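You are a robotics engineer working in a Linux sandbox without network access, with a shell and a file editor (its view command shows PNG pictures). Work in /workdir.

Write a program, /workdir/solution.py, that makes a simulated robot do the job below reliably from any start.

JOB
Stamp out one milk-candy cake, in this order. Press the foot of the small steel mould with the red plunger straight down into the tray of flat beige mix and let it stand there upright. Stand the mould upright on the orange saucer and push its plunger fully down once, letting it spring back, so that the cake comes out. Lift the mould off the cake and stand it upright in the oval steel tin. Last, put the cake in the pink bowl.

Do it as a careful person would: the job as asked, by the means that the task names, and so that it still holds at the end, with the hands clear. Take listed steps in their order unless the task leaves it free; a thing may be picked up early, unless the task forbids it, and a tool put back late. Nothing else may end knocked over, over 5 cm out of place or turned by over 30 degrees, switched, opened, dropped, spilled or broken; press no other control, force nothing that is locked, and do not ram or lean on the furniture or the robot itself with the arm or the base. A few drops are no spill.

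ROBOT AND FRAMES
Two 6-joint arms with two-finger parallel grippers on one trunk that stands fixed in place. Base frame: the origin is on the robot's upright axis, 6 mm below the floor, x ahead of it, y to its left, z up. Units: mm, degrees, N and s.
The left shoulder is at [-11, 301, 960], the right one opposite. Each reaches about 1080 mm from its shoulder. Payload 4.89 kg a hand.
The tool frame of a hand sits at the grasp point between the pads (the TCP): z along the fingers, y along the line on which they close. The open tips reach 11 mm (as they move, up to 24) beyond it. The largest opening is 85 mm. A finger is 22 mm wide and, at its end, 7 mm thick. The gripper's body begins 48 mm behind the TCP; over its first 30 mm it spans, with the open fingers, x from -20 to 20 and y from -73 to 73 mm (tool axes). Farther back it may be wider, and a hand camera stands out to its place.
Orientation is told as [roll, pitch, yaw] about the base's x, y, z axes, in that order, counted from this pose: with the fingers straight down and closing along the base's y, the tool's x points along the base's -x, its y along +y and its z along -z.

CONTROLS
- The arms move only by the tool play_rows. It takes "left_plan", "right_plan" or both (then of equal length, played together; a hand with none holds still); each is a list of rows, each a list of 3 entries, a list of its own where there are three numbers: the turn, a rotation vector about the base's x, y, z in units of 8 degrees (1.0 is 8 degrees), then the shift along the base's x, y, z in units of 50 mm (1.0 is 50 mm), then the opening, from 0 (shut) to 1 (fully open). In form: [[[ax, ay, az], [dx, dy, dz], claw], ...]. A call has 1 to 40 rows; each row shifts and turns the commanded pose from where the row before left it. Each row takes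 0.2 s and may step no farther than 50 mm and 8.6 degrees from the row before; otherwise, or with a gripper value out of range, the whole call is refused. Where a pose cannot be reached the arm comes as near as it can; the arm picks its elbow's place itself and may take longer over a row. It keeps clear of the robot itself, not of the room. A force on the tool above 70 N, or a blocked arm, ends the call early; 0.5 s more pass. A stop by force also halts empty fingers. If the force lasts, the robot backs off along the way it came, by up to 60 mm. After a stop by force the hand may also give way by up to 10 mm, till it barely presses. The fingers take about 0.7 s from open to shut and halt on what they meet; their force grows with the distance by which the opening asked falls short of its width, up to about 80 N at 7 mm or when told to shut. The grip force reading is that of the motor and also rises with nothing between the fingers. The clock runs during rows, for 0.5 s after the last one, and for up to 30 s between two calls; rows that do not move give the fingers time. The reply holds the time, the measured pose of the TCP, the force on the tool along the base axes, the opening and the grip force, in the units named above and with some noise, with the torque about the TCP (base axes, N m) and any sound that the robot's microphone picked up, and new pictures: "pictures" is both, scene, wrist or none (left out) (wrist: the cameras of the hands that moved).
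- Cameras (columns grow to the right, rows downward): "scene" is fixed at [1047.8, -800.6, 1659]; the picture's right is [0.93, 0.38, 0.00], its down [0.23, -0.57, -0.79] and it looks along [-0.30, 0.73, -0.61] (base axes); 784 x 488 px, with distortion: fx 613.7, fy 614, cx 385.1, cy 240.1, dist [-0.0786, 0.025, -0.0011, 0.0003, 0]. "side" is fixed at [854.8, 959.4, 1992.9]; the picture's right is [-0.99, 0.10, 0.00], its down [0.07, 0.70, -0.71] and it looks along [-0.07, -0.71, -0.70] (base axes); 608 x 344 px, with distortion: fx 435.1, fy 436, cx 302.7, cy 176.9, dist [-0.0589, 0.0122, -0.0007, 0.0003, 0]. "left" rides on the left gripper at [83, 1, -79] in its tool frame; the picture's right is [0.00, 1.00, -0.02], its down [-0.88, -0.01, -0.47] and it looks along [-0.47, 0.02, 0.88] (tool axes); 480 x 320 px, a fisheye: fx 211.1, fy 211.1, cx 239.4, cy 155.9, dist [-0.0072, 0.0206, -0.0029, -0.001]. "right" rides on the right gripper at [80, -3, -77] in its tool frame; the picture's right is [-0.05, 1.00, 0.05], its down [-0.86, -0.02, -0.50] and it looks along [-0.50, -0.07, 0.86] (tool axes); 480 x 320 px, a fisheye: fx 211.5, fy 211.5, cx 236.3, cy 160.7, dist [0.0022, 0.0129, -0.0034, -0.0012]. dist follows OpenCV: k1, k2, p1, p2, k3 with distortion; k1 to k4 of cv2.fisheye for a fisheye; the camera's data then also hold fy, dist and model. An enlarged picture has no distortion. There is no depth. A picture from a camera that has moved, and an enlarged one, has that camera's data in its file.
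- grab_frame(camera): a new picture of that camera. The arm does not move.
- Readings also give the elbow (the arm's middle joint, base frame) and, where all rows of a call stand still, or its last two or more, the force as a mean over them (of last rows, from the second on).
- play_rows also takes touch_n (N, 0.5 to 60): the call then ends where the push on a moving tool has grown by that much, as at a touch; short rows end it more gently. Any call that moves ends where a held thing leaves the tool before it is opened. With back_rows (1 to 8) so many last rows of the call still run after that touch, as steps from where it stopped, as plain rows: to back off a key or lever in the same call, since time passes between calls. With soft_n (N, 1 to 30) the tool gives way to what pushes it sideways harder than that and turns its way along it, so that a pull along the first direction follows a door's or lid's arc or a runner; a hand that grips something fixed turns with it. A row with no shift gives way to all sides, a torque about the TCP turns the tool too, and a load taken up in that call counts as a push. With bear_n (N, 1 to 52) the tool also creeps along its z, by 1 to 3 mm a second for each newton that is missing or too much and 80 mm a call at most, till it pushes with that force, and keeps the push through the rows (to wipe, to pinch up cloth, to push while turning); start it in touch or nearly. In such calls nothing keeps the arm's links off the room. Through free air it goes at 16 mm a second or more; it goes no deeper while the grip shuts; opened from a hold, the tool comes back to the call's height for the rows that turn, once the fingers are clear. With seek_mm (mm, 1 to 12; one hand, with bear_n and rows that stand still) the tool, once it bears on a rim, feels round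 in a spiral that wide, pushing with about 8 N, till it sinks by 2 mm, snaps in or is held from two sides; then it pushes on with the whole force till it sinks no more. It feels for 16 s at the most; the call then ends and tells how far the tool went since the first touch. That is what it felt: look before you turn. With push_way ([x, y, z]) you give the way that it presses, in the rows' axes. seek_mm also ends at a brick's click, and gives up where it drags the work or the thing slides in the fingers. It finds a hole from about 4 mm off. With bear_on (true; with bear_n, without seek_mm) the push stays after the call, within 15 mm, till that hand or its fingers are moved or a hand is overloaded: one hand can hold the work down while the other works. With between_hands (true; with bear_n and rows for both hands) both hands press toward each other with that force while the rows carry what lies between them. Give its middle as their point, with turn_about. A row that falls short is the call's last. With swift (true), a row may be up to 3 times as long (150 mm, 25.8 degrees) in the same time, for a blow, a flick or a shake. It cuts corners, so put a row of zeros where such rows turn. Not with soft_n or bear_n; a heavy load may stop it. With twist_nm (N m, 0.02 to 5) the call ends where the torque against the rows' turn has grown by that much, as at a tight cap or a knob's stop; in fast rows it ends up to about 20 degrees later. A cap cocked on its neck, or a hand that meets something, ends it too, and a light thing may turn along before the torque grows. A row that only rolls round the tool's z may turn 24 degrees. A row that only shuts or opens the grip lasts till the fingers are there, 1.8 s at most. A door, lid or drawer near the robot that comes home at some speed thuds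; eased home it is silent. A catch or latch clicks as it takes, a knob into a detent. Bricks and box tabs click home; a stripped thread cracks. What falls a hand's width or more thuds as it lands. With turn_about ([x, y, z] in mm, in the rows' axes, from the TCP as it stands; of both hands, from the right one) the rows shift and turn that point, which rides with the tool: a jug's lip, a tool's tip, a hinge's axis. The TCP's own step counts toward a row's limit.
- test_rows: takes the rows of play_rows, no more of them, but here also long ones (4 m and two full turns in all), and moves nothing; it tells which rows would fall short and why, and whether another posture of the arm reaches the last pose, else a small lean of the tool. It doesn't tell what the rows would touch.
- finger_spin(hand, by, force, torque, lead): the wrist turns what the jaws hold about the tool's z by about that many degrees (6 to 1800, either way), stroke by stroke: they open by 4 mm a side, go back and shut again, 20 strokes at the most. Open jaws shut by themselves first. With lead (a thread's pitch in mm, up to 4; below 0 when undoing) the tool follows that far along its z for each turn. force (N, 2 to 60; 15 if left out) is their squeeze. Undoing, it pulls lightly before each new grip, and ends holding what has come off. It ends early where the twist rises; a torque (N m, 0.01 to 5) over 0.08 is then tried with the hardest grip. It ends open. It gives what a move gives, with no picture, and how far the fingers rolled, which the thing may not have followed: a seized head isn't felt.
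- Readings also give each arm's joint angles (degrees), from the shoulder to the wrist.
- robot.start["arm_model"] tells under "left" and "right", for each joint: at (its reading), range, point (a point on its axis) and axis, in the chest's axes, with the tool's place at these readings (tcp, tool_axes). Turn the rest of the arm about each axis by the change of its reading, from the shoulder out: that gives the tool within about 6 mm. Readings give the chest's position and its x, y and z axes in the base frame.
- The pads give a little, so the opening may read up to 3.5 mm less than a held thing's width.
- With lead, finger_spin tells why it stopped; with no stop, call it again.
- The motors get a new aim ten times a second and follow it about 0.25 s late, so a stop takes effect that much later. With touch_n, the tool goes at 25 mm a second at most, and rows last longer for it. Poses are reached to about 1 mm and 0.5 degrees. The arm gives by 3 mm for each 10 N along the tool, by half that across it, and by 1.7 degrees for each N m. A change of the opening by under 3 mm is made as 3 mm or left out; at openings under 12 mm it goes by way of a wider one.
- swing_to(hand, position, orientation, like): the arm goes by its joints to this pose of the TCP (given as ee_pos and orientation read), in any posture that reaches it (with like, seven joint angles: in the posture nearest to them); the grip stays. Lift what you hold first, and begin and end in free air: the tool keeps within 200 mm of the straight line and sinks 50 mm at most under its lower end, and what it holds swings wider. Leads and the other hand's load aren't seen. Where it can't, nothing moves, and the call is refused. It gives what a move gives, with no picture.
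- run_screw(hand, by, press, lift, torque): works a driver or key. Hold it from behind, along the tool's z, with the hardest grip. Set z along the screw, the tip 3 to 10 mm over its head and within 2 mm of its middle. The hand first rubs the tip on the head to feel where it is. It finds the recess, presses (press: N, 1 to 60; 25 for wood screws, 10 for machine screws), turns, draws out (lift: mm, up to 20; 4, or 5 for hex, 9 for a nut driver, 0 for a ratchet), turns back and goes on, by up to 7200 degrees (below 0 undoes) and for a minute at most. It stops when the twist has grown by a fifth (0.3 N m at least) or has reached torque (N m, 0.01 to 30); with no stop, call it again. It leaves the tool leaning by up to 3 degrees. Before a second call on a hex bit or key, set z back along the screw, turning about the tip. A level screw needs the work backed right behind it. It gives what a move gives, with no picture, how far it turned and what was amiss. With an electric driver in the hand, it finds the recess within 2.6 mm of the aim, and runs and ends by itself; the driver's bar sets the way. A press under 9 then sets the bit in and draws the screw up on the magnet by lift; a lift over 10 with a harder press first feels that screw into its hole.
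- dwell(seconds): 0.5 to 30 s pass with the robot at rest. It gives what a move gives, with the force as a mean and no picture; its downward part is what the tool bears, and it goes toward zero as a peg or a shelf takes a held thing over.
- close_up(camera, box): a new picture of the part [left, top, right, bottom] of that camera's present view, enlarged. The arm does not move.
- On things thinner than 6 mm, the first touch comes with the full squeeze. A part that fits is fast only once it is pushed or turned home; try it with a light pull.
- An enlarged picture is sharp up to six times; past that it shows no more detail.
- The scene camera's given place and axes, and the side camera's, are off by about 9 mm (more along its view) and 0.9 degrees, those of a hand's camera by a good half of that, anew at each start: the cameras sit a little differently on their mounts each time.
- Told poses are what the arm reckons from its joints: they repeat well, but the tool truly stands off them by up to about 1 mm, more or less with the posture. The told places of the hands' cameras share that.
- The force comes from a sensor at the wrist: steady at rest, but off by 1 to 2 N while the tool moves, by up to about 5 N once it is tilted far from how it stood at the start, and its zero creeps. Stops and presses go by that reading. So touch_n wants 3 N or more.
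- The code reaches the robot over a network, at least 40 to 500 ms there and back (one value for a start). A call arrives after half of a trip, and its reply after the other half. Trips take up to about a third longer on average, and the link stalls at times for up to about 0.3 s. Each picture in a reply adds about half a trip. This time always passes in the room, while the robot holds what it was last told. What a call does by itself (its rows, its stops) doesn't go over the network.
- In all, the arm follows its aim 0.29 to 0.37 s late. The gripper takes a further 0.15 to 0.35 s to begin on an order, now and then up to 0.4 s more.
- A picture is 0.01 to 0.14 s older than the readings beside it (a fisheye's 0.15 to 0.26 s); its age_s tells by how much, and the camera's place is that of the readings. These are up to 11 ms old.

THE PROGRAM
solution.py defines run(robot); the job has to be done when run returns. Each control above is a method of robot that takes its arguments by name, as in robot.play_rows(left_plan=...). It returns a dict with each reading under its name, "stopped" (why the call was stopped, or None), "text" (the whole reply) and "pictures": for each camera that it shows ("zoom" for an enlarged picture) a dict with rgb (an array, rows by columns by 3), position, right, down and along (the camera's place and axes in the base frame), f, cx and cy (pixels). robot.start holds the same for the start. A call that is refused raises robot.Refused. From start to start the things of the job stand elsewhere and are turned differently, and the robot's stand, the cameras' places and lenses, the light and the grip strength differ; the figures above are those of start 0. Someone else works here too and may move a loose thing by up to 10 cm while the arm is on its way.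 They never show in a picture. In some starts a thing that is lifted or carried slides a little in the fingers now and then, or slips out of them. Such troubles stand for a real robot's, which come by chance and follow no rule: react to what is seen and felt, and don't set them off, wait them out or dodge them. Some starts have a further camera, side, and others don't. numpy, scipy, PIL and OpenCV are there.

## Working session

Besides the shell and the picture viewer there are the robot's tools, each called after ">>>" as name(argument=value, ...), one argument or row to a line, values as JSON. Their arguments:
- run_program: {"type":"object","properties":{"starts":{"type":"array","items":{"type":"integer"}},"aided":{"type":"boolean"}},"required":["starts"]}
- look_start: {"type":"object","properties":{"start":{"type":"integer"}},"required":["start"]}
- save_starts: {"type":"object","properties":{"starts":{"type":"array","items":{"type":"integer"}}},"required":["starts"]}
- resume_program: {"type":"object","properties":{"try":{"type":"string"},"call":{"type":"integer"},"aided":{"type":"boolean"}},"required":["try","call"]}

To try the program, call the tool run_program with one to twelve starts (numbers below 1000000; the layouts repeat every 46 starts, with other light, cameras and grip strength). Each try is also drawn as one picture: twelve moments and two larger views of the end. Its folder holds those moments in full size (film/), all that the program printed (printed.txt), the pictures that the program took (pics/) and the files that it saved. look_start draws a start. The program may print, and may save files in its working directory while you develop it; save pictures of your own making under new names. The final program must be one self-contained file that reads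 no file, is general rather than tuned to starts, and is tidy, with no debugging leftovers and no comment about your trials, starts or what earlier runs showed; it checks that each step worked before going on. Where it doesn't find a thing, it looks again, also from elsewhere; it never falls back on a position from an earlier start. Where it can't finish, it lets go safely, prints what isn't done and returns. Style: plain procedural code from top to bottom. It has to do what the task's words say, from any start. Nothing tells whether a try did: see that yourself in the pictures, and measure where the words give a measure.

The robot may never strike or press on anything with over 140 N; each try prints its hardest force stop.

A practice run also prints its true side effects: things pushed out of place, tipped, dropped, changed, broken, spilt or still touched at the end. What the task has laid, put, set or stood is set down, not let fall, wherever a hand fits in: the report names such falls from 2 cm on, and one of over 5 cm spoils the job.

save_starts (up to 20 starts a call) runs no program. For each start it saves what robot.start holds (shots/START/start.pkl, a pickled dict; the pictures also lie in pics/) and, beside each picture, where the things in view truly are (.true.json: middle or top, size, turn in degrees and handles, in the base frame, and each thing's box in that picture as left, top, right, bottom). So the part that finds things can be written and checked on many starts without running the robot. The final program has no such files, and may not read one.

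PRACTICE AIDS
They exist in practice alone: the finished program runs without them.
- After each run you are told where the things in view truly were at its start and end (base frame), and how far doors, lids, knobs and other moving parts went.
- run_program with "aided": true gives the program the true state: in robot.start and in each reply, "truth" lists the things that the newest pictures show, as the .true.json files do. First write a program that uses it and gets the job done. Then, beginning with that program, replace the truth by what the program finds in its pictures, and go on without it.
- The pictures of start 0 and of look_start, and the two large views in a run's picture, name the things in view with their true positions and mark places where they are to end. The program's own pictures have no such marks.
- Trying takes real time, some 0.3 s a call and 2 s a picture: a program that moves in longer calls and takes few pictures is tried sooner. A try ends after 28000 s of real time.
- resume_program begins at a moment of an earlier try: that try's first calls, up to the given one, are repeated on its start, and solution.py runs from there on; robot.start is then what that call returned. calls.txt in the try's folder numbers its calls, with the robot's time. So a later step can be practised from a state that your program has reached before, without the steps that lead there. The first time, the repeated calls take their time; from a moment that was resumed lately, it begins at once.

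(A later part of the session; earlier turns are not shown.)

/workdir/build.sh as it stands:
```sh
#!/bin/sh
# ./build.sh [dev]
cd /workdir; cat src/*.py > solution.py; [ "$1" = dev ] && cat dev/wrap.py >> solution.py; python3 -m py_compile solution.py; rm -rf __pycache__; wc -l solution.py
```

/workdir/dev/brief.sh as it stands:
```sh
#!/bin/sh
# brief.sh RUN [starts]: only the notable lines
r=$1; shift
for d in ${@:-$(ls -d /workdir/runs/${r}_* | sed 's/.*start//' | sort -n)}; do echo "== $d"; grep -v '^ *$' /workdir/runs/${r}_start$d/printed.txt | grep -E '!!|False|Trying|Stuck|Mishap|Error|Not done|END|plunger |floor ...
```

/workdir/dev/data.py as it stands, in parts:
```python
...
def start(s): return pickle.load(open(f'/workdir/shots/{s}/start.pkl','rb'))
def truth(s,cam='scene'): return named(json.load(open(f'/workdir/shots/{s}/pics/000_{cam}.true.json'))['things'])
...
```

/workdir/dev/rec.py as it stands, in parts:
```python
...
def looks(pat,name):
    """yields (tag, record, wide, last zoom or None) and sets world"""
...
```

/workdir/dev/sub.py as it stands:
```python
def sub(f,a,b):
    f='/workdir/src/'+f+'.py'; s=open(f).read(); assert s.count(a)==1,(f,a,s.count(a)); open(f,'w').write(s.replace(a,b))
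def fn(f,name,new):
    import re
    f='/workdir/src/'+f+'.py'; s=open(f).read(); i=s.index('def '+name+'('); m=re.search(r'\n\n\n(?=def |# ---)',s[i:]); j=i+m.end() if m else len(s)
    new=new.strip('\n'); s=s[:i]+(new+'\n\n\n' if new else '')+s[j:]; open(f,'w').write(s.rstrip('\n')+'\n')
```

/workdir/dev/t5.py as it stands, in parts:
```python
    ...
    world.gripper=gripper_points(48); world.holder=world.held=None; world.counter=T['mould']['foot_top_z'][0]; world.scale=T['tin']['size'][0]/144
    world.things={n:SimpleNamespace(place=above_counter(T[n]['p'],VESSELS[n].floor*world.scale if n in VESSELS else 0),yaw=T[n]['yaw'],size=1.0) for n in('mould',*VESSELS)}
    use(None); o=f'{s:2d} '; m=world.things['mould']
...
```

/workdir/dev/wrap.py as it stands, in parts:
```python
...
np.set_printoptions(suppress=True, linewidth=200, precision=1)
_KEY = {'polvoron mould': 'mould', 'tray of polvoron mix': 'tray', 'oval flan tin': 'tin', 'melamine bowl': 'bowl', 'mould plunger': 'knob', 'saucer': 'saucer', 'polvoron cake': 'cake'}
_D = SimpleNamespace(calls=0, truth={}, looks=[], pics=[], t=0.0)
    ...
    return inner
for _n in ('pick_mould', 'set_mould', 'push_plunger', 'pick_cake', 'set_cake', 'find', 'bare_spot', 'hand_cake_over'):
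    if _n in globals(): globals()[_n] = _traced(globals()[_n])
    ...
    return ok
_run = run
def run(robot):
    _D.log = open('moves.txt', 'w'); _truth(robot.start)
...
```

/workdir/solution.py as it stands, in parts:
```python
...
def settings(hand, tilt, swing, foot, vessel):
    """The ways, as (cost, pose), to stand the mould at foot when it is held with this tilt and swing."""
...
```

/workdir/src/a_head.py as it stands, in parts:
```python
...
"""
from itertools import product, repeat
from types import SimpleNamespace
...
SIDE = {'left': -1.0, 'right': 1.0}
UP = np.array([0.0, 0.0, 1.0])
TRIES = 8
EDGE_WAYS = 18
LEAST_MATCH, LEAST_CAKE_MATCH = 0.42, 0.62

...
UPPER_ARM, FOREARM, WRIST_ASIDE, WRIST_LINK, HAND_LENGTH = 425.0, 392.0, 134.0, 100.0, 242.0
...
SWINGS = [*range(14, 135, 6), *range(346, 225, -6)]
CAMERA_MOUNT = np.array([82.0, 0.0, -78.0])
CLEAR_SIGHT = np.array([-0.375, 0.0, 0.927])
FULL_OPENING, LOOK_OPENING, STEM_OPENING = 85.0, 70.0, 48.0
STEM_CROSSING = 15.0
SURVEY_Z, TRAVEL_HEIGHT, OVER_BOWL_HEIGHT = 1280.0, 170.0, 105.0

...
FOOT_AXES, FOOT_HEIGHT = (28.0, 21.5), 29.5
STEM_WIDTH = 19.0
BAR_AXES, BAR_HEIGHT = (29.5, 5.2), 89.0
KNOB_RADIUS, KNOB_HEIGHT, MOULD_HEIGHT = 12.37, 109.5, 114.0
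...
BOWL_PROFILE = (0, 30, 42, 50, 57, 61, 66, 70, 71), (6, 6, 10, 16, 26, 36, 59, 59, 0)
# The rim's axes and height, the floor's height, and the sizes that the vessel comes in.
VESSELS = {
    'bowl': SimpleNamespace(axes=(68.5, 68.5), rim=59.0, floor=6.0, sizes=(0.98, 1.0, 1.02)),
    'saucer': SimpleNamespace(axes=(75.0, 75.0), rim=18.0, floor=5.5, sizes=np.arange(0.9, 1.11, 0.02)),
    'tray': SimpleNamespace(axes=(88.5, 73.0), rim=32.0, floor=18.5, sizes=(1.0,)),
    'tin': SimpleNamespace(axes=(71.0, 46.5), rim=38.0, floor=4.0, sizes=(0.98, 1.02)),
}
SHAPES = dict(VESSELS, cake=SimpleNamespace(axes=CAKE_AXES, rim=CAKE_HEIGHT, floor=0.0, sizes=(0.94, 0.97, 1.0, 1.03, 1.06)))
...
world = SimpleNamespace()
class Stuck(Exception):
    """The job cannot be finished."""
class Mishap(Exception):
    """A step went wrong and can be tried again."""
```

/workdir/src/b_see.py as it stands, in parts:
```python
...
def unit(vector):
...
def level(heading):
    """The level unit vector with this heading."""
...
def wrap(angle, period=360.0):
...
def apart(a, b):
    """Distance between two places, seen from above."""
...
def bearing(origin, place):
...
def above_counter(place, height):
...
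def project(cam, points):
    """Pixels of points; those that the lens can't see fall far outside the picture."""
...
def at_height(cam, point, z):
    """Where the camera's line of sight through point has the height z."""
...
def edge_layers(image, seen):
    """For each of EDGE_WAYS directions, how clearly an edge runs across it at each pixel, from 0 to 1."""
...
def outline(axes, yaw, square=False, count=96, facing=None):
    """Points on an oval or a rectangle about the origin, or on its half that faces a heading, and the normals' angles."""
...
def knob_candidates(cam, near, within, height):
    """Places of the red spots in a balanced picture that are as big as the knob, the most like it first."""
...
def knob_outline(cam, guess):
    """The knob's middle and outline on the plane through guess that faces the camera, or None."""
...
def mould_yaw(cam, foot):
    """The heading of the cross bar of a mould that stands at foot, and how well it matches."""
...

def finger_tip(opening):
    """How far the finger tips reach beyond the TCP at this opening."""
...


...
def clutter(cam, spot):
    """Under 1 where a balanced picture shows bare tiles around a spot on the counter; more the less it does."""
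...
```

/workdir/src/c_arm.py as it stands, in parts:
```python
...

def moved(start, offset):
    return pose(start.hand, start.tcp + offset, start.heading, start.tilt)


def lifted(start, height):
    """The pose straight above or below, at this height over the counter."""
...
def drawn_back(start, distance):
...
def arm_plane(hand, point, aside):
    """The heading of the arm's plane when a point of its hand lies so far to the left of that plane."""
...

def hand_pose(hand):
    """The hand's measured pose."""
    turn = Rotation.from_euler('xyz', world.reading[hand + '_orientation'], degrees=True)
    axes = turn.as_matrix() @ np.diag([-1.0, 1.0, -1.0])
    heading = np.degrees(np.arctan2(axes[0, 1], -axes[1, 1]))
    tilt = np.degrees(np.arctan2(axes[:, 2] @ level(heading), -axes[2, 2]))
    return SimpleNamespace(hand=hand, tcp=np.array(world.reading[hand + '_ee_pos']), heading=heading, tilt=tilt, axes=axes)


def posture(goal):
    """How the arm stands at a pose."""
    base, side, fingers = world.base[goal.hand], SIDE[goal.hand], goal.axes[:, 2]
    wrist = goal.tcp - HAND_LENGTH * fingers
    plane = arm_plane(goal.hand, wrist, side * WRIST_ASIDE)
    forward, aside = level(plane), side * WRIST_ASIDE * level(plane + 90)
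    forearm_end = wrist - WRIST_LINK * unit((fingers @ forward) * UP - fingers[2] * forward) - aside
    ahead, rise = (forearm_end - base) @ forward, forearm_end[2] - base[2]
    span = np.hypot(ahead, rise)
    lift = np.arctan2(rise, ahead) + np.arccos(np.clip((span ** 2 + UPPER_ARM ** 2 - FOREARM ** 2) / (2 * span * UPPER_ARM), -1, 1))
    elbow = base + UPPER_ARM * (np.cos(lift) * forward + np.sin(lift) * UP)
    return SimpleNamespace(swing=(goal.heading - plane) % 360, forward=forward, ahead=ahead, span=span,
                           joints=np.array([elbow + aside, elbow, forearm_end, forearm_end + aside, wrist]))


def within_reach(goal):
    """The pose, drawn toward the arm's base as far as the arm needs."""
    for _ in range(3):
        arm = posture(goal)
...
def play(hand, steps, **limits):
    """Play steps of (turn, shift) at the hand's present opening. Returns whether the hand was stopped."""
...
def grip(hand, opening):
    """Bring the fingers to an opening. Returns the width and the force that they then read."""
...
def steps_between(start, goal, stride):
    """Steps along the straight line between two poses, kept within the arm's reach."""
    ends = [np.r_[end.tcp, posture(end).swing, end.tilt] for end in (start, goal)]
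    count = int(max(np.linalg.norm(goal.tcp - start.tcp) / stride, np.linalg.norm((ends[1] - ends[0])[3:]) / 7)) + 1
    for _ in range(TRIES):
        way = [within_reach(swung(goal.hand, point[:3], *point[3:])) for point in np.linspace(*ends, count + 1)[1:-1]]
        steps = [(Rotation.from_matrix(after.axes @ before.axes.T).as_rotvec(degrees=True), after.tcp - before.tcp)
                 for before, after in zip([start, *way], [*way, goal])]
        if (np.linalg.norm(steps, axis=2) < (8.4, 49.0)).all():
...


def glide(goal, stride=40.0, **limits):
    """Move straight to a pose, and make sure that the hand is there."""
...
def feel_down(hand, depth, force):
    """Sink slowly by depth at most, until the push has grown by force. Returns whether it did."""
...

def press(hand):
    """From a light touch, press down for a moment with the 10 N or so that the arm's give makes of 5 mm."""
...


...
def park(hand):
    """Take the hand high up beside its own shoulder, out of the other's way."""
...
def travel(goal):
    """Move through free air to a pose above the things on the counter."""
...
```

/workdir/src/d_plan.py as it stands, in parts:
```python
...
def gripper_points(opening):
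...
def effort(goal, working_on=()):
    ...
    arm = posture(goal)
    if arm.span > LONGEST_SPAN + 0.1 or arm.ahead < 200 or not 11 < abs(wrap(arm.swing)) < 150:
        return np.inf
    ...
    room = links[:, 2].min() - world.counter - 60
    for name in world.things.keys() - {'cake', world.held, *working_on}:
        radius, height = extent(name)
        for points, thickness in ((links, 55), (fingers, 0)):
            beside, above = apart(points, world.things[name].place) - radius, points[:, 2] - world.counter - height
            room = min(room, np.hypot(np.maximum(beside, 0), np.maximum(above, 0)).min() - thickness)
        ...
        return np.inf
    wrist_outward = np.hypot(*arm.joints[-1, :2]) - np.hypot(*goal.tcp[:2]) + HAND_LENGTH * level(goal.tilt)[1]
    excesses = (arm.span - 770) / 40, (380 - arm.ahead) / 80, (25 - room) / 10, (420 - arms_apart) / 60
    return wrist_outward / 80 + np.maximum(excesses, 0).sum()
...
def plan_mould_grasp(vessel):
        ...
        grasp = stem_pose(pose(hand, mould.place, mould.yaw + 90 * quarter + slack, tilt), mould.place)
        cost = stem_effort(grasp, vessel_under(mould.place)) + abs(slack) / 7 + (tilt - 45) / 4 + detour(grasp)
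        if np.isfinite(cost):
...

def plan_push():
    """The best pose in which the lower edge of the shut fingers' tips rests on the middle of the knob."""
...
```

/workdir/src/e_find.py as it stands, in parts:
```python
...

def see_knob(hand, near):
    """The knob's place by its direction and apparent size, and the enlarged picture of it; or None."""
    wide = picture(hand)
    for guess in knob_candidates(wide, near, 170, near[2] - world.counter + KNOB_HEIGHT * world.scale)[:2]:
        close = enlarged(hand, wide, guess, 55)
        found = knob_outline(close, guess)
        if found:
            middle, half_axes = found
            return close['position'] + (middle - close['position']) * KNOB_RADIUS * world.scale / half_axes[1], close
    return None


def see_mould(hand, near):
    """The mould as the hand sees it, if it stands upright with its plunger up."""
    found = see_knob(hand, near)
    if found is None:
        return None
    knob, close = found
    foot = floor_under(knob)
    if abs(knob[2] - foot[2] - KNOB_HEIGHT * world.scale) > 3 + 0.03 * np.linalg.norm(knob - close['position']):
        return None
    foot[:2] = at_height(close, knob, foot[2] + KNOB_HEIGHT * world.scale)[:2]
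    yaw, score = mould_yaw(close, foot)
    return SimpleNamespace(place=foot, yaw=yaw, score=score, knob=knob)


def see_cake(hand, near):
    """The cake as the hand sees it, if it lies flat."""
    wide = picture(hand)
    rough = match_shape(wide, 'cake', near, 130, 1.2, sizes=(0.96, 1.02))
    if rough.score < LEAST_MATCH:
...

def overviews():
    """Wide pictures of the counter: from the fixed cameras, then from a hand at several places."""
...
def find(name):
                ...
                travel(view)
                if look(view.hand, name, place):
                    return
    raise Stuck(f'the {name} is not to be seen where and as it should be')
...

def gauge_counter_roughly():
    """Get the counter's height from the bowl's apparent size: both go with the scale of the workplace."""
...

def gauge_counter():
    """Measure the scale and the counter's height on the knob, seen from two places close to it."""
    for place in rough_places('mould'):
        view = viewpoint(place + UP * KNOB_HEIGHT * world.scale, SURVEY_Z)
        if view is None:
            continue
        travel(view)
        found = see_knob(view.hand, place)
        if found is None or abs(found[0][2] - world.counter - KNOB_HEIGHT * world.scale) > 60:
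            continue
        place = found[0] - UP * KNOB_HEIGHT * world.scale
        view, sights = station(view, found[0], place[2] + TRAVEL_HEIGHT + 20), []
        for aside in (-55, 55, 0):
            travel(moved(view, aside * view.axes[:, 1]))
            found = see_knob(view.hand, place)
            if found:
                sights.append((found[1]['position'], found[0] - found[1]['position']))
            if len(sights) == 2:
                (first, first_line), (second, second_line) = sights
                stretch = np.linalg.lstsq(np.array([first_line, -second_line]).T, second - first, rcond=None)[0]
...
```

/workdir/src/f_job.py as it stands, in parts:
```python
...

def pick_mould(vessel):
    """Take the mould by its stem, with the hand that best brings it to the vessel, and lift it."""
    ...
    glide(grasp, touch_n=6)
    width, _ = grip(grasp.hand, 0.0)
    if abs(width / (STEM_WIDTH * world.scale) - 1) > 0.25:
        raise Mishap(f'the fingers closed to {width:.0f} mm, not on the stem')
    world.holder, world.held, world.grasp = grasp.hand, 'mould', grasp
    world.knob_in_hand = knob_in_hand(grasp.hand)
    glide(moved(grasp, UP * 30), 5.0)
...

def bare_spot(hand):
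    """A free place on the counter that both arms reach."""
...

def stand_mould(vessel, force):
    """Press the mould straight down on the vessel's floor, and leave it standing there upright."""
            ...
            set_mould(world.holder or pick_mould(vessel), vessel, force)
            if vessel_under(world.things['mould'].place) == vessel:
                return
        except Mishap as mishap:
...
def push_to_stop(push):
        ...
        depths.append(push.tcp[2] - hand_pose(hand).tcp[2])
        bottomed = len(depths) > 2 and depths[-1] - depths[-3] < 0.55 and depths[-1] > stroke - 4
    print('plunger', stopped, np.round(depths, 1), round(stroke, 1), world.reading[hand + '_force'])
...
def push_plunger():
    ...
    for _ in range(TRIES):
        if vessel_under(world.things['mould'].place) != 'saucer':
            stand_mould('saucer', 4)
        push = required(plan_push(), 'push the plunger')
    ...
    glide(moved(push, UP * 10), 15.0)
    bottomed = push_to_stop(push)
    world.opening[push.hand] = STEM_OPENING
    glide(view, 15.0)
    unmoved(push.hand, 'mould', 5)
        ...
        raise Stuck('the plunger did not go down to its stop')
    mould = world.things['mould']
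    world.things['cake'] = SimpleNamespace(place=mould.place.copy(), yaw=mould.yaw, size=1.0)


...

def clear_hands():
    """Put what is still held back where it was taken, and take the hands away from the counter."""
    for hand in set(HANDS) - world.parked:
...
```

View /tmp/m.png

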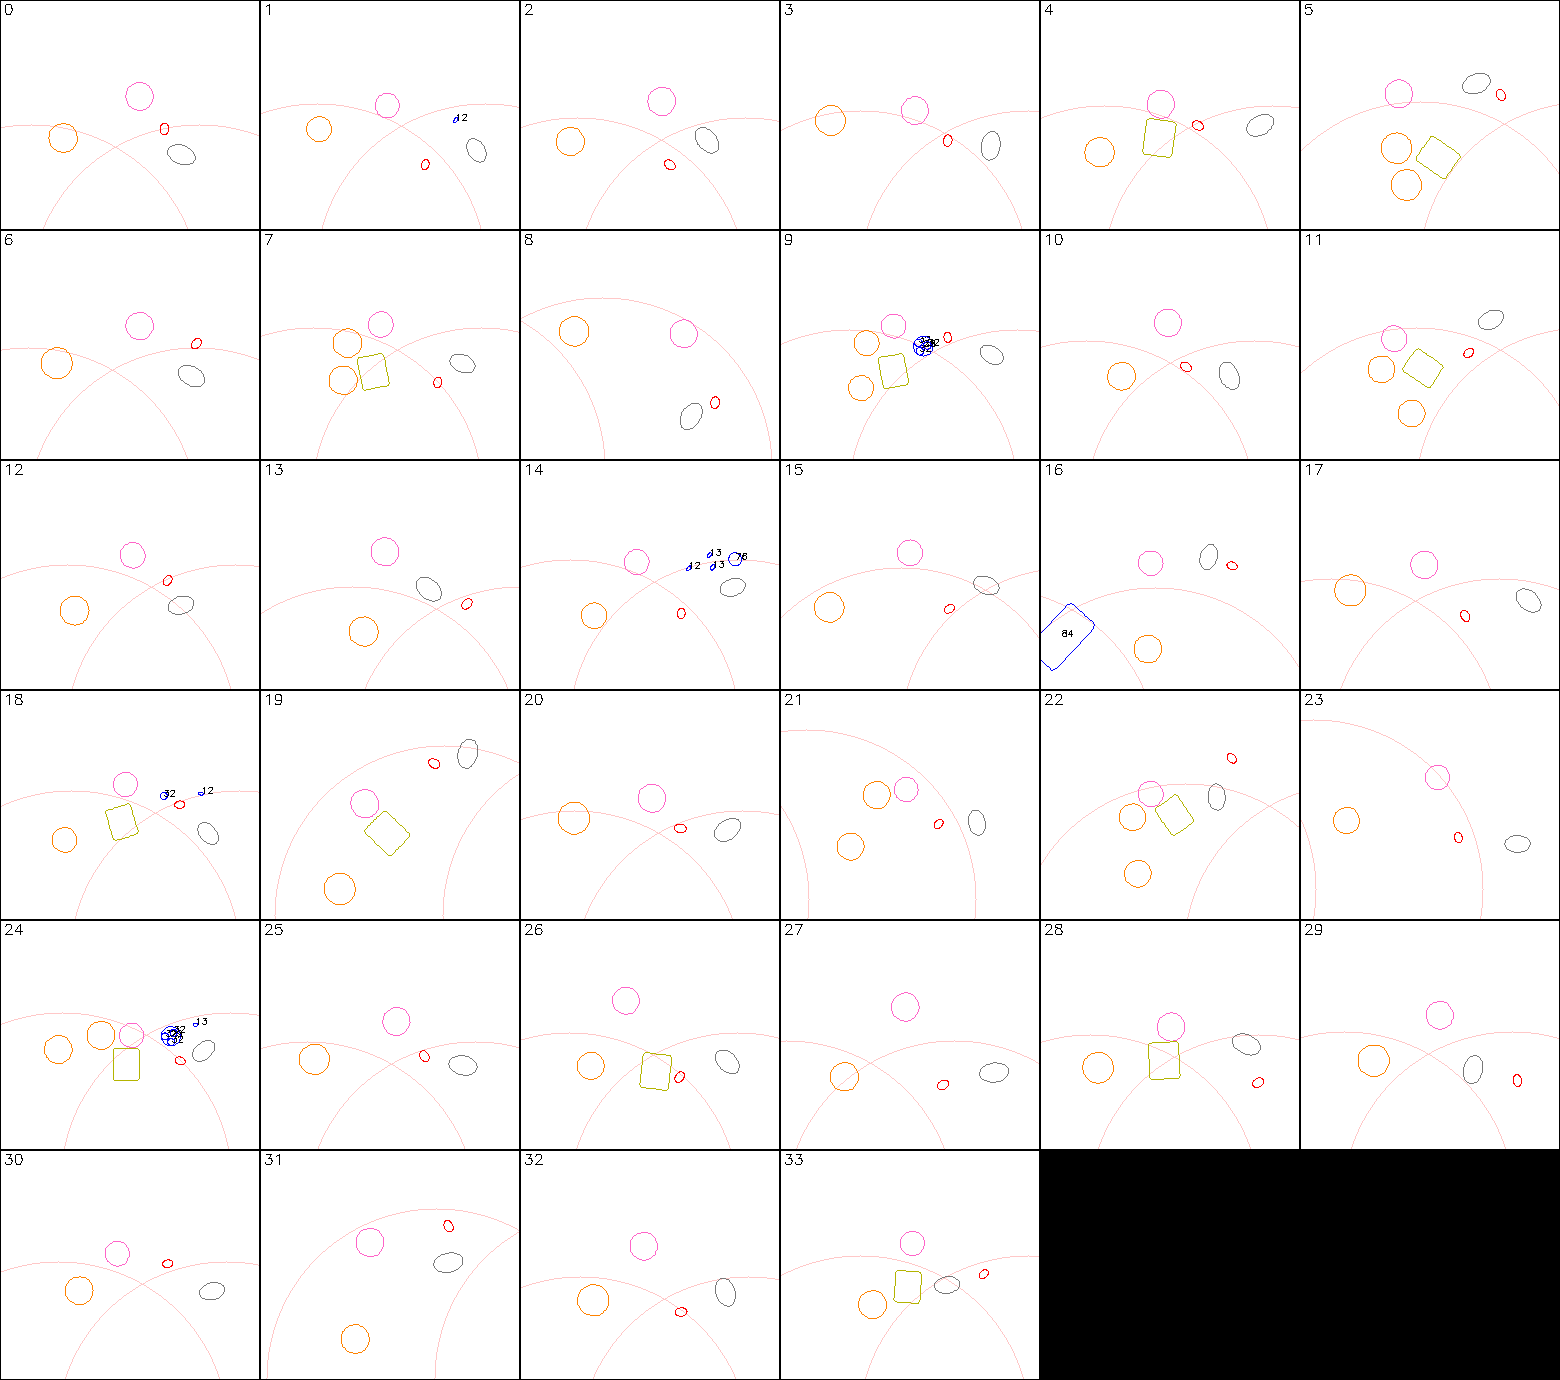

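```bash
cd /workdir && cp -r src /workdir/dev/src_before_topple && cat > /tmp/e.py <<'E'
exec(open('/workdir/dev/sub.py').read())
# ---- head
sub('a_head',"from itertools import product, repeat","from itertools import combinations, product, repeat")
sub('a_head',"LEAST_MATCH, LEAST_CAKE_MATCH = 0.42, 0.62","LEAST_MATCH, LEAST_CAKE_MATCH, LEAST_STEM_MATCH = 0.42, 0.62, 0.35")
sub('a_head',"CAMERA_MOUNT = np","FINGERS_DOWN = np.diag([1.0, -1.0, -1.0])\nCAMERA_MOUNT = np")
sub('a_head',"""FULL_OPENING, LOOK_OPENING, STEM_OPENING = 85.0, 70.0, 48.0
STEM_CROSSING = 15.0
""","""FULL_OPENING, LOOK_OPENING, STEM_OPENING, TIGHT_OPENING = 85.0, 70.0, 48.0, 32.0
STEM_CROSSING = 15.0
# Angles between the fingers and a toppled mould's stem that clear its bar; below 0 the camera is on the foot's side.
RIGHTING_SLANTS, OTHER_SLANTS = (62, 68, 74), (85, 100, 115, -62, -74, -85, -100, -115)
""")
sub('a_head',"""# The rim's axes and height, the floor's height, and the sizes that the vessel comes in.
VESSELS = {
    'bowl': SimpleNamespace(axes=(68.5, 68.5), rim=59.0, floor=6.0, sizes=(0.98, 1.0, 1.02)),
    'saucer': SimpleNamespace(axes=(75.0, 75.0), rim=18.0, floor=5.5, sizes=np.arange(0.9, 1.11, 0.02)),
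    'tray': SimpleNamespace(axes=(88.5, 73.0), rim=32.0, floor=18.5, sizes=(1.0,)),
    'tin': SimpleNamespace(axes=(71.0, 46.5), rim=38.0, floor=4.0, sizes=(0.98, 1.02)),
}""","""# The rim's axes and height, the floor's height and share of the width, and the sizes that the vessel comes in.
VESSELS = {
    'bowl': SimpleNamespace(axes=(68.5, 68.5), rim=59.0, floor=6.0, flat=0.5, sizes=(0.98, 1.0, 1.02)),
    'saucer': SimpleNamespace(axes=(75.0, 75.0), rim=18.0, floor=5.5, flat=0.55, sizes=np.arange(0.9, 1.11, 0.02)),
    'tray': SimpleNamespace(axes=(88.5, 73.0), rim=32.0, floor=18.5, flat=0.85, sizes=(1.0,)),
    'tin': SimpleNamespace(axes=(71.0, 46.5), rim=38.0, floor=4.0, flat=0.75, sizes=(0.98, 1.02)),
}""")
# ---- arm
fn('c_arm','pose','''
def pose(hand, tcp, heading, tilt, bank=0.0):
    """The pose in which the tool leans forward along heading by tilt, with its camera on top, and to the left by bank."""
    axes = Rotation.from_euler('ZXY', [heading, bank, -tilt], degrees=True).as_matrix() @ FINGERS_DOWN
    return SimpleNamespace(hand=hand, tcp=np.asarray(tcp, float), heading=heading, tilt=tilt, bank=bank, axes=axes)


def pose_with_axes(hand, tcp, axes):
    heading, bank, pitch = Rotation.from_matrix(axes @ FINGERS_DOWN).as_euler('ZXY', degrees=True)
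    return pose(hand, tcp, heading, -pitch, bank)
''')
fn('c_arm','moved','''
def moved(start, offset):
    return SimpleNamespace(**dict(vars(start), tcp=start.tcp + offset))
''')
fn('c_arm','swung','''
def swung(hand, tcp, swing, tilt, bank=0.0):
    """The pose with this swing."""
    aside = SIDE[hand] * WRIST_ASIDE + HAND_LENGTH * pose(hand, tcp, swing, tilt, bank).axes[1, 2]
    return pose(hand, tcp, arm_plane(hand, tcp, aside) + swing, tilt, bank)
''')
fn('c_arm','hand_pose','''
def hand_pose(hand):
    """The hand's measured pose."""
    turn = Rotation.from_euler('xyz', world.reading[hand + '_orientation'], degrees=True)
    return pose_with_axes(hand, world.reading[hand + '_ee_pos'], turn.as_matrix() @ np.diag([-1.0, 1.0, -1.0]))
''')
fn('c_arm','posture','''
def posture(goal):
    """How the arm stands at a pose. The twist is the angle of its last joint, which goes along with the swing."""
    base, side, fingers = world.base[goal.hand], SIDE[goal.hand], goal.axes[:, 2]
    wrist = goal.tcp - HAND_LENGTH * fingers
    plane = arm_plane(goal.hand, wrist, side * WRIST_ASIDE)
    forward, aside = level(plane), side * WRIST_ASIDE * level(plane + 90)
    link = unit((fingers @ forward) * UP - fingers[2] * forward)
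    forearm_end = wrist - WRIST_LINK * link - aside
    ahead, rise = (forearm_end - base) @ forward, forearm_end[2] - base[2]
    span = np.hypot(ahead, rise)
    lift = np.arctan2(rise, ahead) + np.arccos(np.clip((span ** 2 + UPPER_ARM ** 2 - FOREARM ** 2) / (2 * span * UPPER_ARM), -1, 1))
    elbow = base + UPPER_ARM * (np.cos(lift) * forward + np.sin(lift) * UP)
    swing = (goal.heading - plane) % 360
    twist = swing + wrap(bearing((0, 0), link @ goal.axes) - swing)
    return SimpleNamespace(swing=swing, twist=twist, link=link, forward=forward, ahead=ahead, span=span,
                           joints=np.array([elbow + aside, elbow, forearm_end, forearm_end + aside, wrist]))
''')
sub('c_arm',"np.r_[end.tcp, posture(end).swing, end.tilt]","np.r_[end.tcp, posture(end).swing, end.tilt, end.bank]")
# ---- plan
sub('d_plan',"arm.ahead < 200 or not 11 < abs(wrap(arm.swing)) < 150:","arm.ahead < 200 or arm.link[2] < -0.65 or not 7.5 < arm.twist < 352.5:")
sub('d_plan',"""    for name in world.things.keys() - {'cake', world.held, *working_on}:
        radius, height = extent(name)
        for points, thickness in ((links, 55), (fingers, 0)):
""","""    for name in world.things.keys() - {'cake', world.held}:
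        radius, height = extent(name)
        for points, thickness in [(links, 55)] + [(fingers, 0)] * (name not in working_on):
""")
sub('d_plan',"HAND_LENGTH * level(goal.tilt)[1]\n","HAND_LENGTH * np.hypot(*goal.axes[:2, 2])\n")
sub('d_plan',"def plan_push():",'''def headroom(goal):
    """How far the nearly shut hand and its camera stay above the counter and the vessels' floors and walls."""
    underside = gripper_points(TIGHT_OPENING)
    camera = CAMERA_MOUNT + np.array(list(product((-18, 18), repeat=3)))
    points = goal.tcp + np.r_[underside, underside * (-1, 1, 1), camera] @ goal.axes.T
    ground = [np.interp(out_from_middle(name, points), (shape.flat, 0.93, 1.07, 1.08), (shape.floor, shape.rim, shape.rim, 0))
              for name, shape in VESSELS.items()]
    return (points[:, 2] - world.counter - np.max(ground, 0) * world.scale).min()


def slanted_holds(hand, foot, axis, slant):
    """The ways, as (cost, pose), to hold at a slant the stem of a mould that points from foot along axis."""
    lean, options = Rotation.align_vectors([axis], [UP])[0].as_matrix(), []
    crossing = foot + axis * (FOOT_HEIGHT * world.scale + np.interp(abs(slant), (55, 115), (17.5, 33.0)))
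    for turn in range(0, 360, 8):
        axes = lean @ pose(hand, foot, turn, slant).axes
        if axes[2, 2] < -0.4 and abs(axes[2, 1]) < 0.8:
            hold = drawn_back(pose_with_axes(hand, crossing, axes), STEM_CROSSING)
            lack = max(0.0, 2.0 - headroom(hold))
            hold = drawn_back(hold, lack)
            if lack < 6:
                cost = max(effort(way, world.things) for way in (hold, drawn_back(hold, 30), moved(hold, UP * 20)))
                options.append((cost + lack / 2 + 2 * abs(axes[2, 1]), hold))
    return options


def plan_righting(foot, axis, slants):
    """The ways, as (cost, (pose, slant)), to take hold of a mould that points from foot along axis."""
    return [(cost + abs(abs(slant) - 62) / 30, (hold, slant))
            for hand, slant in product(HANDS, slants) for cost, hold in slanted_holds(hand, foot, axis, slant)]


def plan_laying(hand, slant, spot):
    """The best pose for laying the held mould flat on a spot, turned so that it can be righted from there."""
    options = []
    for heading in range(0, 360, 30):
        axis = unit(level(heading) - 0.1 * UP)
        foot = spot + (FOOT_AXES[0] * UP - MOULD_HEIGHT / 2 * level(heading)) * world.scale
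        onward = min([30] + [cost for cost, _ in plan_righting(foot, axis, RIGHTING_SLANTS[:1])])
        options += [(cost + onward + detour(hold), hold) for cost, hold in slanted_holds(hand, foot, axis, slant)]
    return cheapest(options)


def plan_push():''')
# ---- see
sub('b_see',"def finger_tip(opening):",'''def stem_match(cam, edges, knobs, axes):
    """How well a picture's edges follow the stem's sides, for each of many moulds given by knob and axis."""
    below_knob = np.linspace(KNOB_HEIGHT - BAR_HEIGHT + 6, KNOB_HEIGHT - FOOT_HEIGHT - 3, 12) * world.scale
    middles = knobs[:, None] - below_knob[:, None] * axes[:, None]
    across = np.cross(axes, knobs - cam['position'])[:, None]
    across *= STEM_WIDTH * world.scale / 2 / np.linalg.norm(across, axis=2, keepdims=True)
    sides = project(cam, [middles - across, middles + across])
    width, length = (sides[1] - sides[0]).mean(1), sides[0, :, -1] - sides[0, :, 0]
    ways = np.round(np.arctan2(width[:, 1:], width[:, :1]) / np.pi * EDGE_WAYS).astype(int) % EDGE_WAYS
    pixels = np.clip(np.round(sides).astype(int), 0, np.array(edges.shape[:0:-1]) - 1)
    in_sight = np.minimum(np.hypot(*length.T) / (np.hypot(*width.T) + 1.0), 1.0)
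    return edges[ways, pixels[..., 1], pixels[..., 0]].mean((0, 2)) * in_sight


def mould_axis(cams, knob):
    """The knob's place, the way from the foot to it, and how well that matches, from pictures of a mould in any position."""
    edges = [np.array(edge_layers(cam['rgb'], np.pad(np.ones(np.subtract(cam['rgb'].shape[:2], 2)), 1))) for cam in cams]
    scatter = np.random.default_rng(0).standard_normal
    knobs, axes = np.tile(knob, (8000, 1)), scatter((8000, 3))
    for spread in (0.0, 2.0, 1.5, 1.0, 0.5):
        axes = axes + spread / 60 * scatter(axes.shape)
        axes /= np.linalg.norm(axes, axis=1, keepdims=True)
        knobs = knobs + np.cross(axes, spread * scatter(knobs.shape))
        scores = np.mean([stem_match(*view, knobs, axes) for view in zip(cams, edges)], 0)
        scores -= 0.01 * np.linalg.norm(knobs - knob, axis=1)
        best = np.repeat(np.argsort(-scores)[:60], 60)
        knobs, axes = knobs[best], axes[best]
    return knobs[0], axes[0], scores.max()


def finger_tip(opening):''')
# ---- find
fn('e_find','vessel_under','''
def out_from_middle(name, places):
    """How far places lie from a vessel's middle, seen from above: 1 on its rim."""
    vessel = world.things[name]
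    offsets = (places - vessel.place) @ np.array([level(vessel.yaw), level(vessel.yaw + 90)]).T
    return np.linalg.norm(offsets / VESSELS[name].axes, np.inf if name == 'tray' else 2, axis=-1) / world.scale


def vessel_under(place):
    """The name of the vessel that has this place within its rim, or None."""
    return next((name for name in VESSELS if name in world.things and out_from_middle(name, place) < 0.9), None)
''')
fn('e_find','see_knob','''
def see_knob(hand, near):
    """The knob's place by its direction and apparent size, with the enlarged and the wide picture of it; or None."""
    wide = picture(hand)
    for guess in knob_candidates(wide, near, 170, near[2] - world.counter)[:2]:
        close = enlarged(hand, wide, guess, 55)
        found = knob_outline(close, guess)
        if found:
            middle, half_axes = found
            line = (middle - close['position']) * KNOB_RADIUS * world.scale / half_axes[1]
            return SimpleNamespace(place=close['position'] + line, origin=close['position'], line=line, close=close, wide=wide)
    return None


def sight_knob(view, near, z):
    """See the knob from three places at height z. Returns its place, its size against the expected, and the pictures; or None."""
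    view, sights, meetings = within_reach(station(view, near, z)), [], []
    for aside, back in ((-55, 0), (0, 70), (55, 0)):
        travel(moved(view, aside * view.axes[:, 1] - back * level(view.heading)))
        sights += filter(None, [see_knob(view.hand, near)])
    for a, b in combinations(sights, 2):
        stretch = np.linalg.lstsq(np.array([a.line, -b.line]).T, b.origin - a.origin, rcond=None)[0]
        ends = a.origin + stretch[0] * a.line, b.origin + stretch[1] * b.line
        if np.abs(stretch - 1).max() < 0.2 and np.linalg.norm(ends[0] - ends[1]) < 3:
            meetings.append([*np.mean(ends, 0), stretch.mean()])
    if not meetings:
        return None
    meeting = np.median(meetings, 0)
    return meeting[:3], meeting[3], [sight.wide for sight in sights]
''')
fn('e_find','see_mould','''
def see_mould(hand, near):
    """The mould as the hand sees it, if it stands upright with its plunger up."""
    knob = see_knob(hand, near + UP * KNOB_HEIGHT * world.scale)
    if knob is None:
        return None
    foot = floor_under(knob.place)
    if abs(knob.place[2] - foot[2] - KNOB_HEIGHT * world.scale) > 3 + 0.03 * np.linalg.norm(knob.line):
        return None
    foot[:2] = at_height(knob.close, knob.place, foot[2] + KNOB_HEIGHT * world.scale)[:2]
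    yaw, score = mould_yaw(knob.close, foot)
    return SimpleNamespace(place=foot, upright=True, yaw=yaw, score=score, knob=knob.place)
''')
sub('e_find',"def overviews():",'''def examine_mould(view, near):
    """Look closely for a mould that may stand, lean or lie near a place. Returns whether it was seen."""
    rough = see_knob(view.hand, near + UP * KNOB_HEIGHT * world.scale / 2)
    if rough is None:
        return False
    guess = at_height(rough.close, rough.place, np.clip(rough.place[2], world.counter + 10, world.counter + 130))
    found = sight_knob(view, guess, world.counter + TRAVEL_HEIGHT + 20)
    if found is None:
        return False
    knob, axis, score = mould_axis(found[2], found[0])
    foot = knob - axis * KNOB_HEIGHT * world.scale
    if (score < LEAST_STEM_MATCH or axis[2] > 0.99) and look(view.hand, 'mould', floor_under(knob)):
        return True
    if score >= LEAST_STEM_MATCH:
        world.things['mould'] = SimpleNamespace(place=foot, upright=False, axis=axis)
    return score >= LEAST_STEM_MATCH


def overviews():''')
sub('e_find',"                if look(view.hand, name, place):\n","                if examine_mould(view, place) if name == 'mould' else look(view.hand, name, place):\n")
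fn('e_find','gauge_counter','''
def gauge_counter():
    """Measure the scale and the counter's height on the knob."""
    for place in rough_places('mould'):
        guess = place + UP * KNOB_HEIGHT * world.scale
        view = viewpoint(guess, SURVEY_Z)
        if view is None:
            continue
        travel(view)
        rough = see_knob(view.hand, guess)
        found = rough and abs(rough.place[2] - guess[2]) < 60 and sight_knob(view, rough.place, rough.place[2] + 85)
        if found:
            knob, size, _ = found
            world.scale *= size
            world.counter = knob[2] - KNOB_HEIGHT * world.scale
            if look(view.hand, 'mould', above_counter(knob, 0.0)):
                return
    raise Stuck('the mould is not to be seen')
''')
sub('e_find',"    gauge_counter()\n    for","    gauge_counter()\n    world.mould_stood = world.things['mould'].place\n    for")
# ---- job
fn('f_job','bare_spot','''
def bare_spot(hands):
    """A free place on the counter, between the things that stand on it, that these hands reach."""
    things = [(world.things[name].place, extent(name)[0]) for name in VESSELS]
    corners = np.concatenate([place + outline((55, 55), 0, count=12)[0] for place, _ in things + [(world.mould_stood, 0)]])
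    hull = cv2.convexHull(corners[:, :2].astype(np.float32))
    middle = above_counter(corners.mean(0), 0.0)
    options = []
    for x, y in product(range(-500, 501, 10), repeat=2):
        spot = middle + (x, y, 0)
        distance = max(apart(spot, world.base[hand]) for hand in hands)
        room = min(apart(spot, place) - radius for place, radius in things)
        if 560 < distance < 1020 and room > 45 and cv2.pointPolygonTest(hull, tuple(spot[:2]), True) > 30:
            options.append((max(0, distance - 800) / 100 + max(0, 100 - room) / 35, spot))
    for _ in range(3):
        view = required(viewpoint(required(cheapest(options), 'reach a free place'), SURVEY_Z), 'look at the counter')
        travel(view)
        cam = picture(view.hand)
        options = [(cost + clutter(cam, spot), spot) for cost, spot in options]
        spot = cheapest(options)
        if clutter(cam, spot) < 1:
            return spot
    raise Stuck('there is no free place on the counter')


def right_mould():
    """Stand the toppled mould on a bare spot. If it lies badly for that, lay it down there another way round."""
    mould = world.things['mould']
    others = [(cost + 8, choice) for cost, choice in plan_righting(mould.place, mould.axis, OTHER_SLANTS)]
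    grasp, slant = required(cheapest(plan_righting(mould.place, mould.axis, RIGHTING_SLANTS) + others),
                            'take hold of the toppled mould')
    hand, spot = grasp.hand, bare_spot([grasp.hand])
    goal = cheapest(slanted_holds(hand, spot, UP, RIGHTING_SLANTS[0])) if slant in RIGHTING_SLANTS else None
    goal = required(goal or plan_laying(hand, slant, spot), 'lay the mould down')
    print('righting', hand, slant, *[np.round([posture(p).swing, p.tilt, p.bank, headroom(p), posture(p).span]) for p in (grasp, goal)], spot)
    world.opening[hand] = TIGHT_OPENING
    travel(approach_station(grasp))
    glide(drawn_back(grasp, 30), 20.0, touch_n=5)
    feel_toward(grasp, 4)
    close_on_stem(grasp)
    glide(moved(grasp, UP * 30), 5.0)
    rise(hand)
    travel(lifted(goal, TRAVEL_HEIGHT))
    glide(moved(goal, UP * 60), 20.0)
    if not (feel_toward(moved(goal, UP * 15), 4) or feel_down(hand, 35, 4)):
        raise Mishap('the mould met nothing to rest on')
    print('rested at', (hand_pose(hand).tcp - goal.tcp).round(1), world.reading[hand + '_force'])
    let_go(hand, TIGHT_OPENING)
    mould.place = spot
    glide(drawn_back(hand_pose(hand), 25), 5.0)
    rise(hand)


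def get_mould_upright():
    for _ in range(TRIES):
        if world.things['mould'].upright:
            return
        try:
            right_mould()
        except Mishap as mishap:
            print('Trying again, because', mishap)
            empty_hands()
        find('mould')
    raise Stuck('the toppled mould does not come to stand again')
''')
sub('f_job',"""    for _ in range(TRIES):
        grasp = required(plan_mould_grasp(vessel), 'take hold of the mould')
""","""    for _ in range(TRIES):
        get_mould_upright()
        grasp = required(plan_mould_grasp(vessel), 'take hold of the mould')
""")
sub('f_job',"""    width, _ = grip(grasp.hand, 0.0)
    if abs(width / (STEM_WIDTH * world.scale) - 1) > 0.25:
        raise Mishap(f'the fingers closed to {width:.0f} mm, not on the stem')
    world.holder, world.held, world.grasp = grasp.hand, 'mould', grasp
""","""    close_on_stem(grasp)
""")
sub('f_job',"def pick_mould(vessel):",'''def close_on_stem(grasp):
    width, _ = grip(grasp.hand, 0.0)
    if abs(width / (STEM_WIDTH * world.scale) - 1) > 0.25:
        raise Mishap(f'the fingers closed to {width:.0f} mm, not on the stem')
    world.holder, world.held, world.grasp = grasp.hand, 'mould', grasp


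def pick_mould(vessel):''')
sub('c_arm',"def press(hand):",'''def feel_toward(goal, force):
    """Move slowly to a pose, until the push has grown by force. Returns whether it did."""
    return play(goal.hand, steps_between(hand_pose(goal.hand), within_reach(goal), 2.5), touch_n=force)


def press(hand):''')
sub('f_job',"def stand_mould(vessel, force):",'''def stands_on(vessel):
    return world.things['mould'].upright and vessel_under(world.things['mould'].place) == vessel


def stand_mould(vessel, force):''')
sub('f_job',"            if vessel_under(world.things['mould'].place) == vessel:\n","            if stands_on(vessel):\n")
sub('f_job',"        if vessel_under(world.things['mould'].place) != 'saucer':\n","        if not stands_on('saucer'):\n")
sub('f_job',"""    bottomed = push_to_stop(push)
""","""    bottomed = push_to_stop(push)
    world.things['cake'] = SimpleNamespace(place=world.things['mould'].place, yaw=world.things['mould'].yaw, size=1.0)
""")
sub('f_job',"""    mould = world.things['mould']
    world.things['cake'] = SimpleNamespace(place=mould.place.copy(), yaw=mould.yaw, size=1.0)
""","")
sub('f_job',"depths[-1] > stroke - 4","depths[-1] > stroke - 6")
fn('f_job','clear_hands','''
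def empty_hands():
    """Put what is still held back where it was taken, and lift the hands."""
    for hand in set(HANDS) - world.parked:
        if world.holder == hand and holds_something(hand):
            rise(hand)
            travel(lifted(world.grasp, TRAVEL_HEIGHT))
            feel_toward(moved(world.grasp, -UP * 5), 4)
        let_go(hand, np.clip(world.reading[hand + '_gripper_width'] + 10, TIGHT_OPENING, LOOK_OPENING))
        rise(hand)
''')
sub('f_job',"        clear_hands()\n","        empty_hands()\n        for hand in set(HANDS) - world.parked:\n            park(hand)\n")
E
python3 /tmp/e.py && ./build.sh && python3 - <<'E'
exec(open('/workdir/dev/rec.py').read())
p=pose('left',[1,2,3],30,45); print(p.axes.round(2)*100, (level(45)[0]*level(30)+level(45)[1]*UP)*100, level(-60)*100)
p=pose('left',[1,2,3],0,0,20); print(p.axes[:,2]*100); q=pose_with_axes('left',p.tcp,pose('left',p.tcp,130,-35,20).axes); print(q.heading,q.tilt,q.bank)
import timeit; print(timeit.timeit(lambda:pose('left',[1,2,3],30,45),number=1000))
E
sed -i "s/yaw=T\[n\]\['yaw'\],size=1.0) for/yaw=T[n]['yaw'],size=1.0,upright=True) for/" dev/t5.py; python3 dev/t5.py 0 5 16 21 23
```

```text
1453 solution.py
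[[ 61.  50.  61.]
 [ 35. -87.  35.]
 [ 71.  -0. -71.]] [61.2 35.4 70.7] [ 50.  -86.6   0. ]
[  0.   34.2 -94. ]
130.0 -35.00000000000001 20.000000000000004
0.009290263998991577
 0 ..... r-14/45/605>r-14/45/642 | l31/45/753>l33/45/584 | P l32/45/608 | l33/45/584>l14/45/784 | C r14/42/788 w36>r14/35/812 off 0 fall 14 1+3s
 5 ..... l51/45/781>l63/45/436 | l63/45/436>l87/45/378 | P l87/45/423 | l87/45/378>l32/45/760 | C l81/25/379 w34>l14/25/717 off 4 fall 2 1+5s
16 ..... r13/45/769>r14/45/574 | r-84/45/728>r-69/45/391 | P r-69/45/410 | r-77/45/413>r-14/45/787 | C r-63/25/409 w34>r-14/22/788 off 4 fall 2 1+6s
21 ..... r34/45/497>r14/45/363 | r-96/45/564>r-100/45/293 | P r-99/45/322 | r-100/45/293>r-14/45/684 | C r-135/25/350 w38>r-14/20/570 off 8 fall 3 1+5s
23 ..... r14/45/499>r93/45/411 | r-33/45/353>r-76/45/242 | P r-76/45/267 | r-76/45/242>r-14/45/792 | C r-75/25/267 w35>r-14/22/645 off 4 fall 2 1+5s
```

```bash
cd /workdir && sed -i 's/bare_spot(hand)/bare_spot(HANDS)/' src/f_job.py && python3 - <<'E'
f='/workdir/dev/wrap.py'; s=open(f).read()
s=s.replace("'tray of polvoron mix': 'tray'","'tray of polvoron mix': 'tray'").replace("'hand_cake_over'):","'hand_cake_over', 'right_mould', 'empty_hands'):")
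s=s.replace("_run = run\n",'''_mould_axis = mould_axis
def mould_axis(cams, knob):
    k, a, sc = _mould_axis(cams, knob); T = _D.truth.get('knob'); o = f'   {_D.calls} axis n{len(cams)} knob {k - UP * world.counter} a {a * 100} sc {sc:.2f}'
    if T is not None:
        ta = -unit(T['axis']); tk = np.array(T['handles'][0]) - 4.5 * world.scale * ta
        o += f' | knob err {knob - tk} {k - tk} ang {np.degrees(np.arccos(min(1, a @ ta))):.1f} stem err {k - 60 * a - tk + 60 * ta}'
    print(o)
    _D.looks.append(dict(name='axis', cams=[dict(c, rgb=c['rgb'].astype(np.float16)) for c in cams], knob=knob, truth=dict(_D.truth), counter=world.counter, scale=world.scale))
    return k, a, sc
_run = run
''')
open(f,'w').write(s)
E
cat > dev/drop.py <<'E'


# ================= drop test: the first set_mould calls lose the mould on the way
_set_mould = set_mould
_drops = {'tray': 1, 'saucer': 1, 'tin': 0}
def set_mould(hand, vessel, force):
    if _drops.get(vessel):
        _drops[vessel] -= 1
        rng = np.random.default_rng(int(_time.time() * 1000) % 100000)
        now = hand_pose(hand); foot = world.things[vessel].place
        goal = cheapest(settings(hand, 45.0, posture(now).swing, foot, vessel)) or now
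        steps = steps_between(now, within_reach(lifted(goal, TRAVEL_HEIGHT)), 30.0)
        play(hand, steps[:rng.integers(1, len(steps) + 1)])
        grip(hand, 30.0); grip(hand, 0.0)
        print('DROPPED at', hand_pose(hand).tcp)
        raise Mishap('test drop')
    return _set_mould(hand, vessel, force)
E
cat > build.sh <<'E'
#!/bin/sh
# ./build.sh [dev [extra.py]]
cd /workdir; cat src/*.py > solution.py; [ "$1" = dev ] && cat dev/wrap.py >> solution.py; [ -n "$2" ] && cat dev/$2.py >> solution.py; python3 -m py_compile solution.py; rm -rf __pycache__; wc -l solution.py
E
sed -i "s/|hand_cake|/|hand_cake|DROP|axis n|righting|rested|/" dev/brief.sh
./build.sh dev drop
```

```text
1538 solution.py
```

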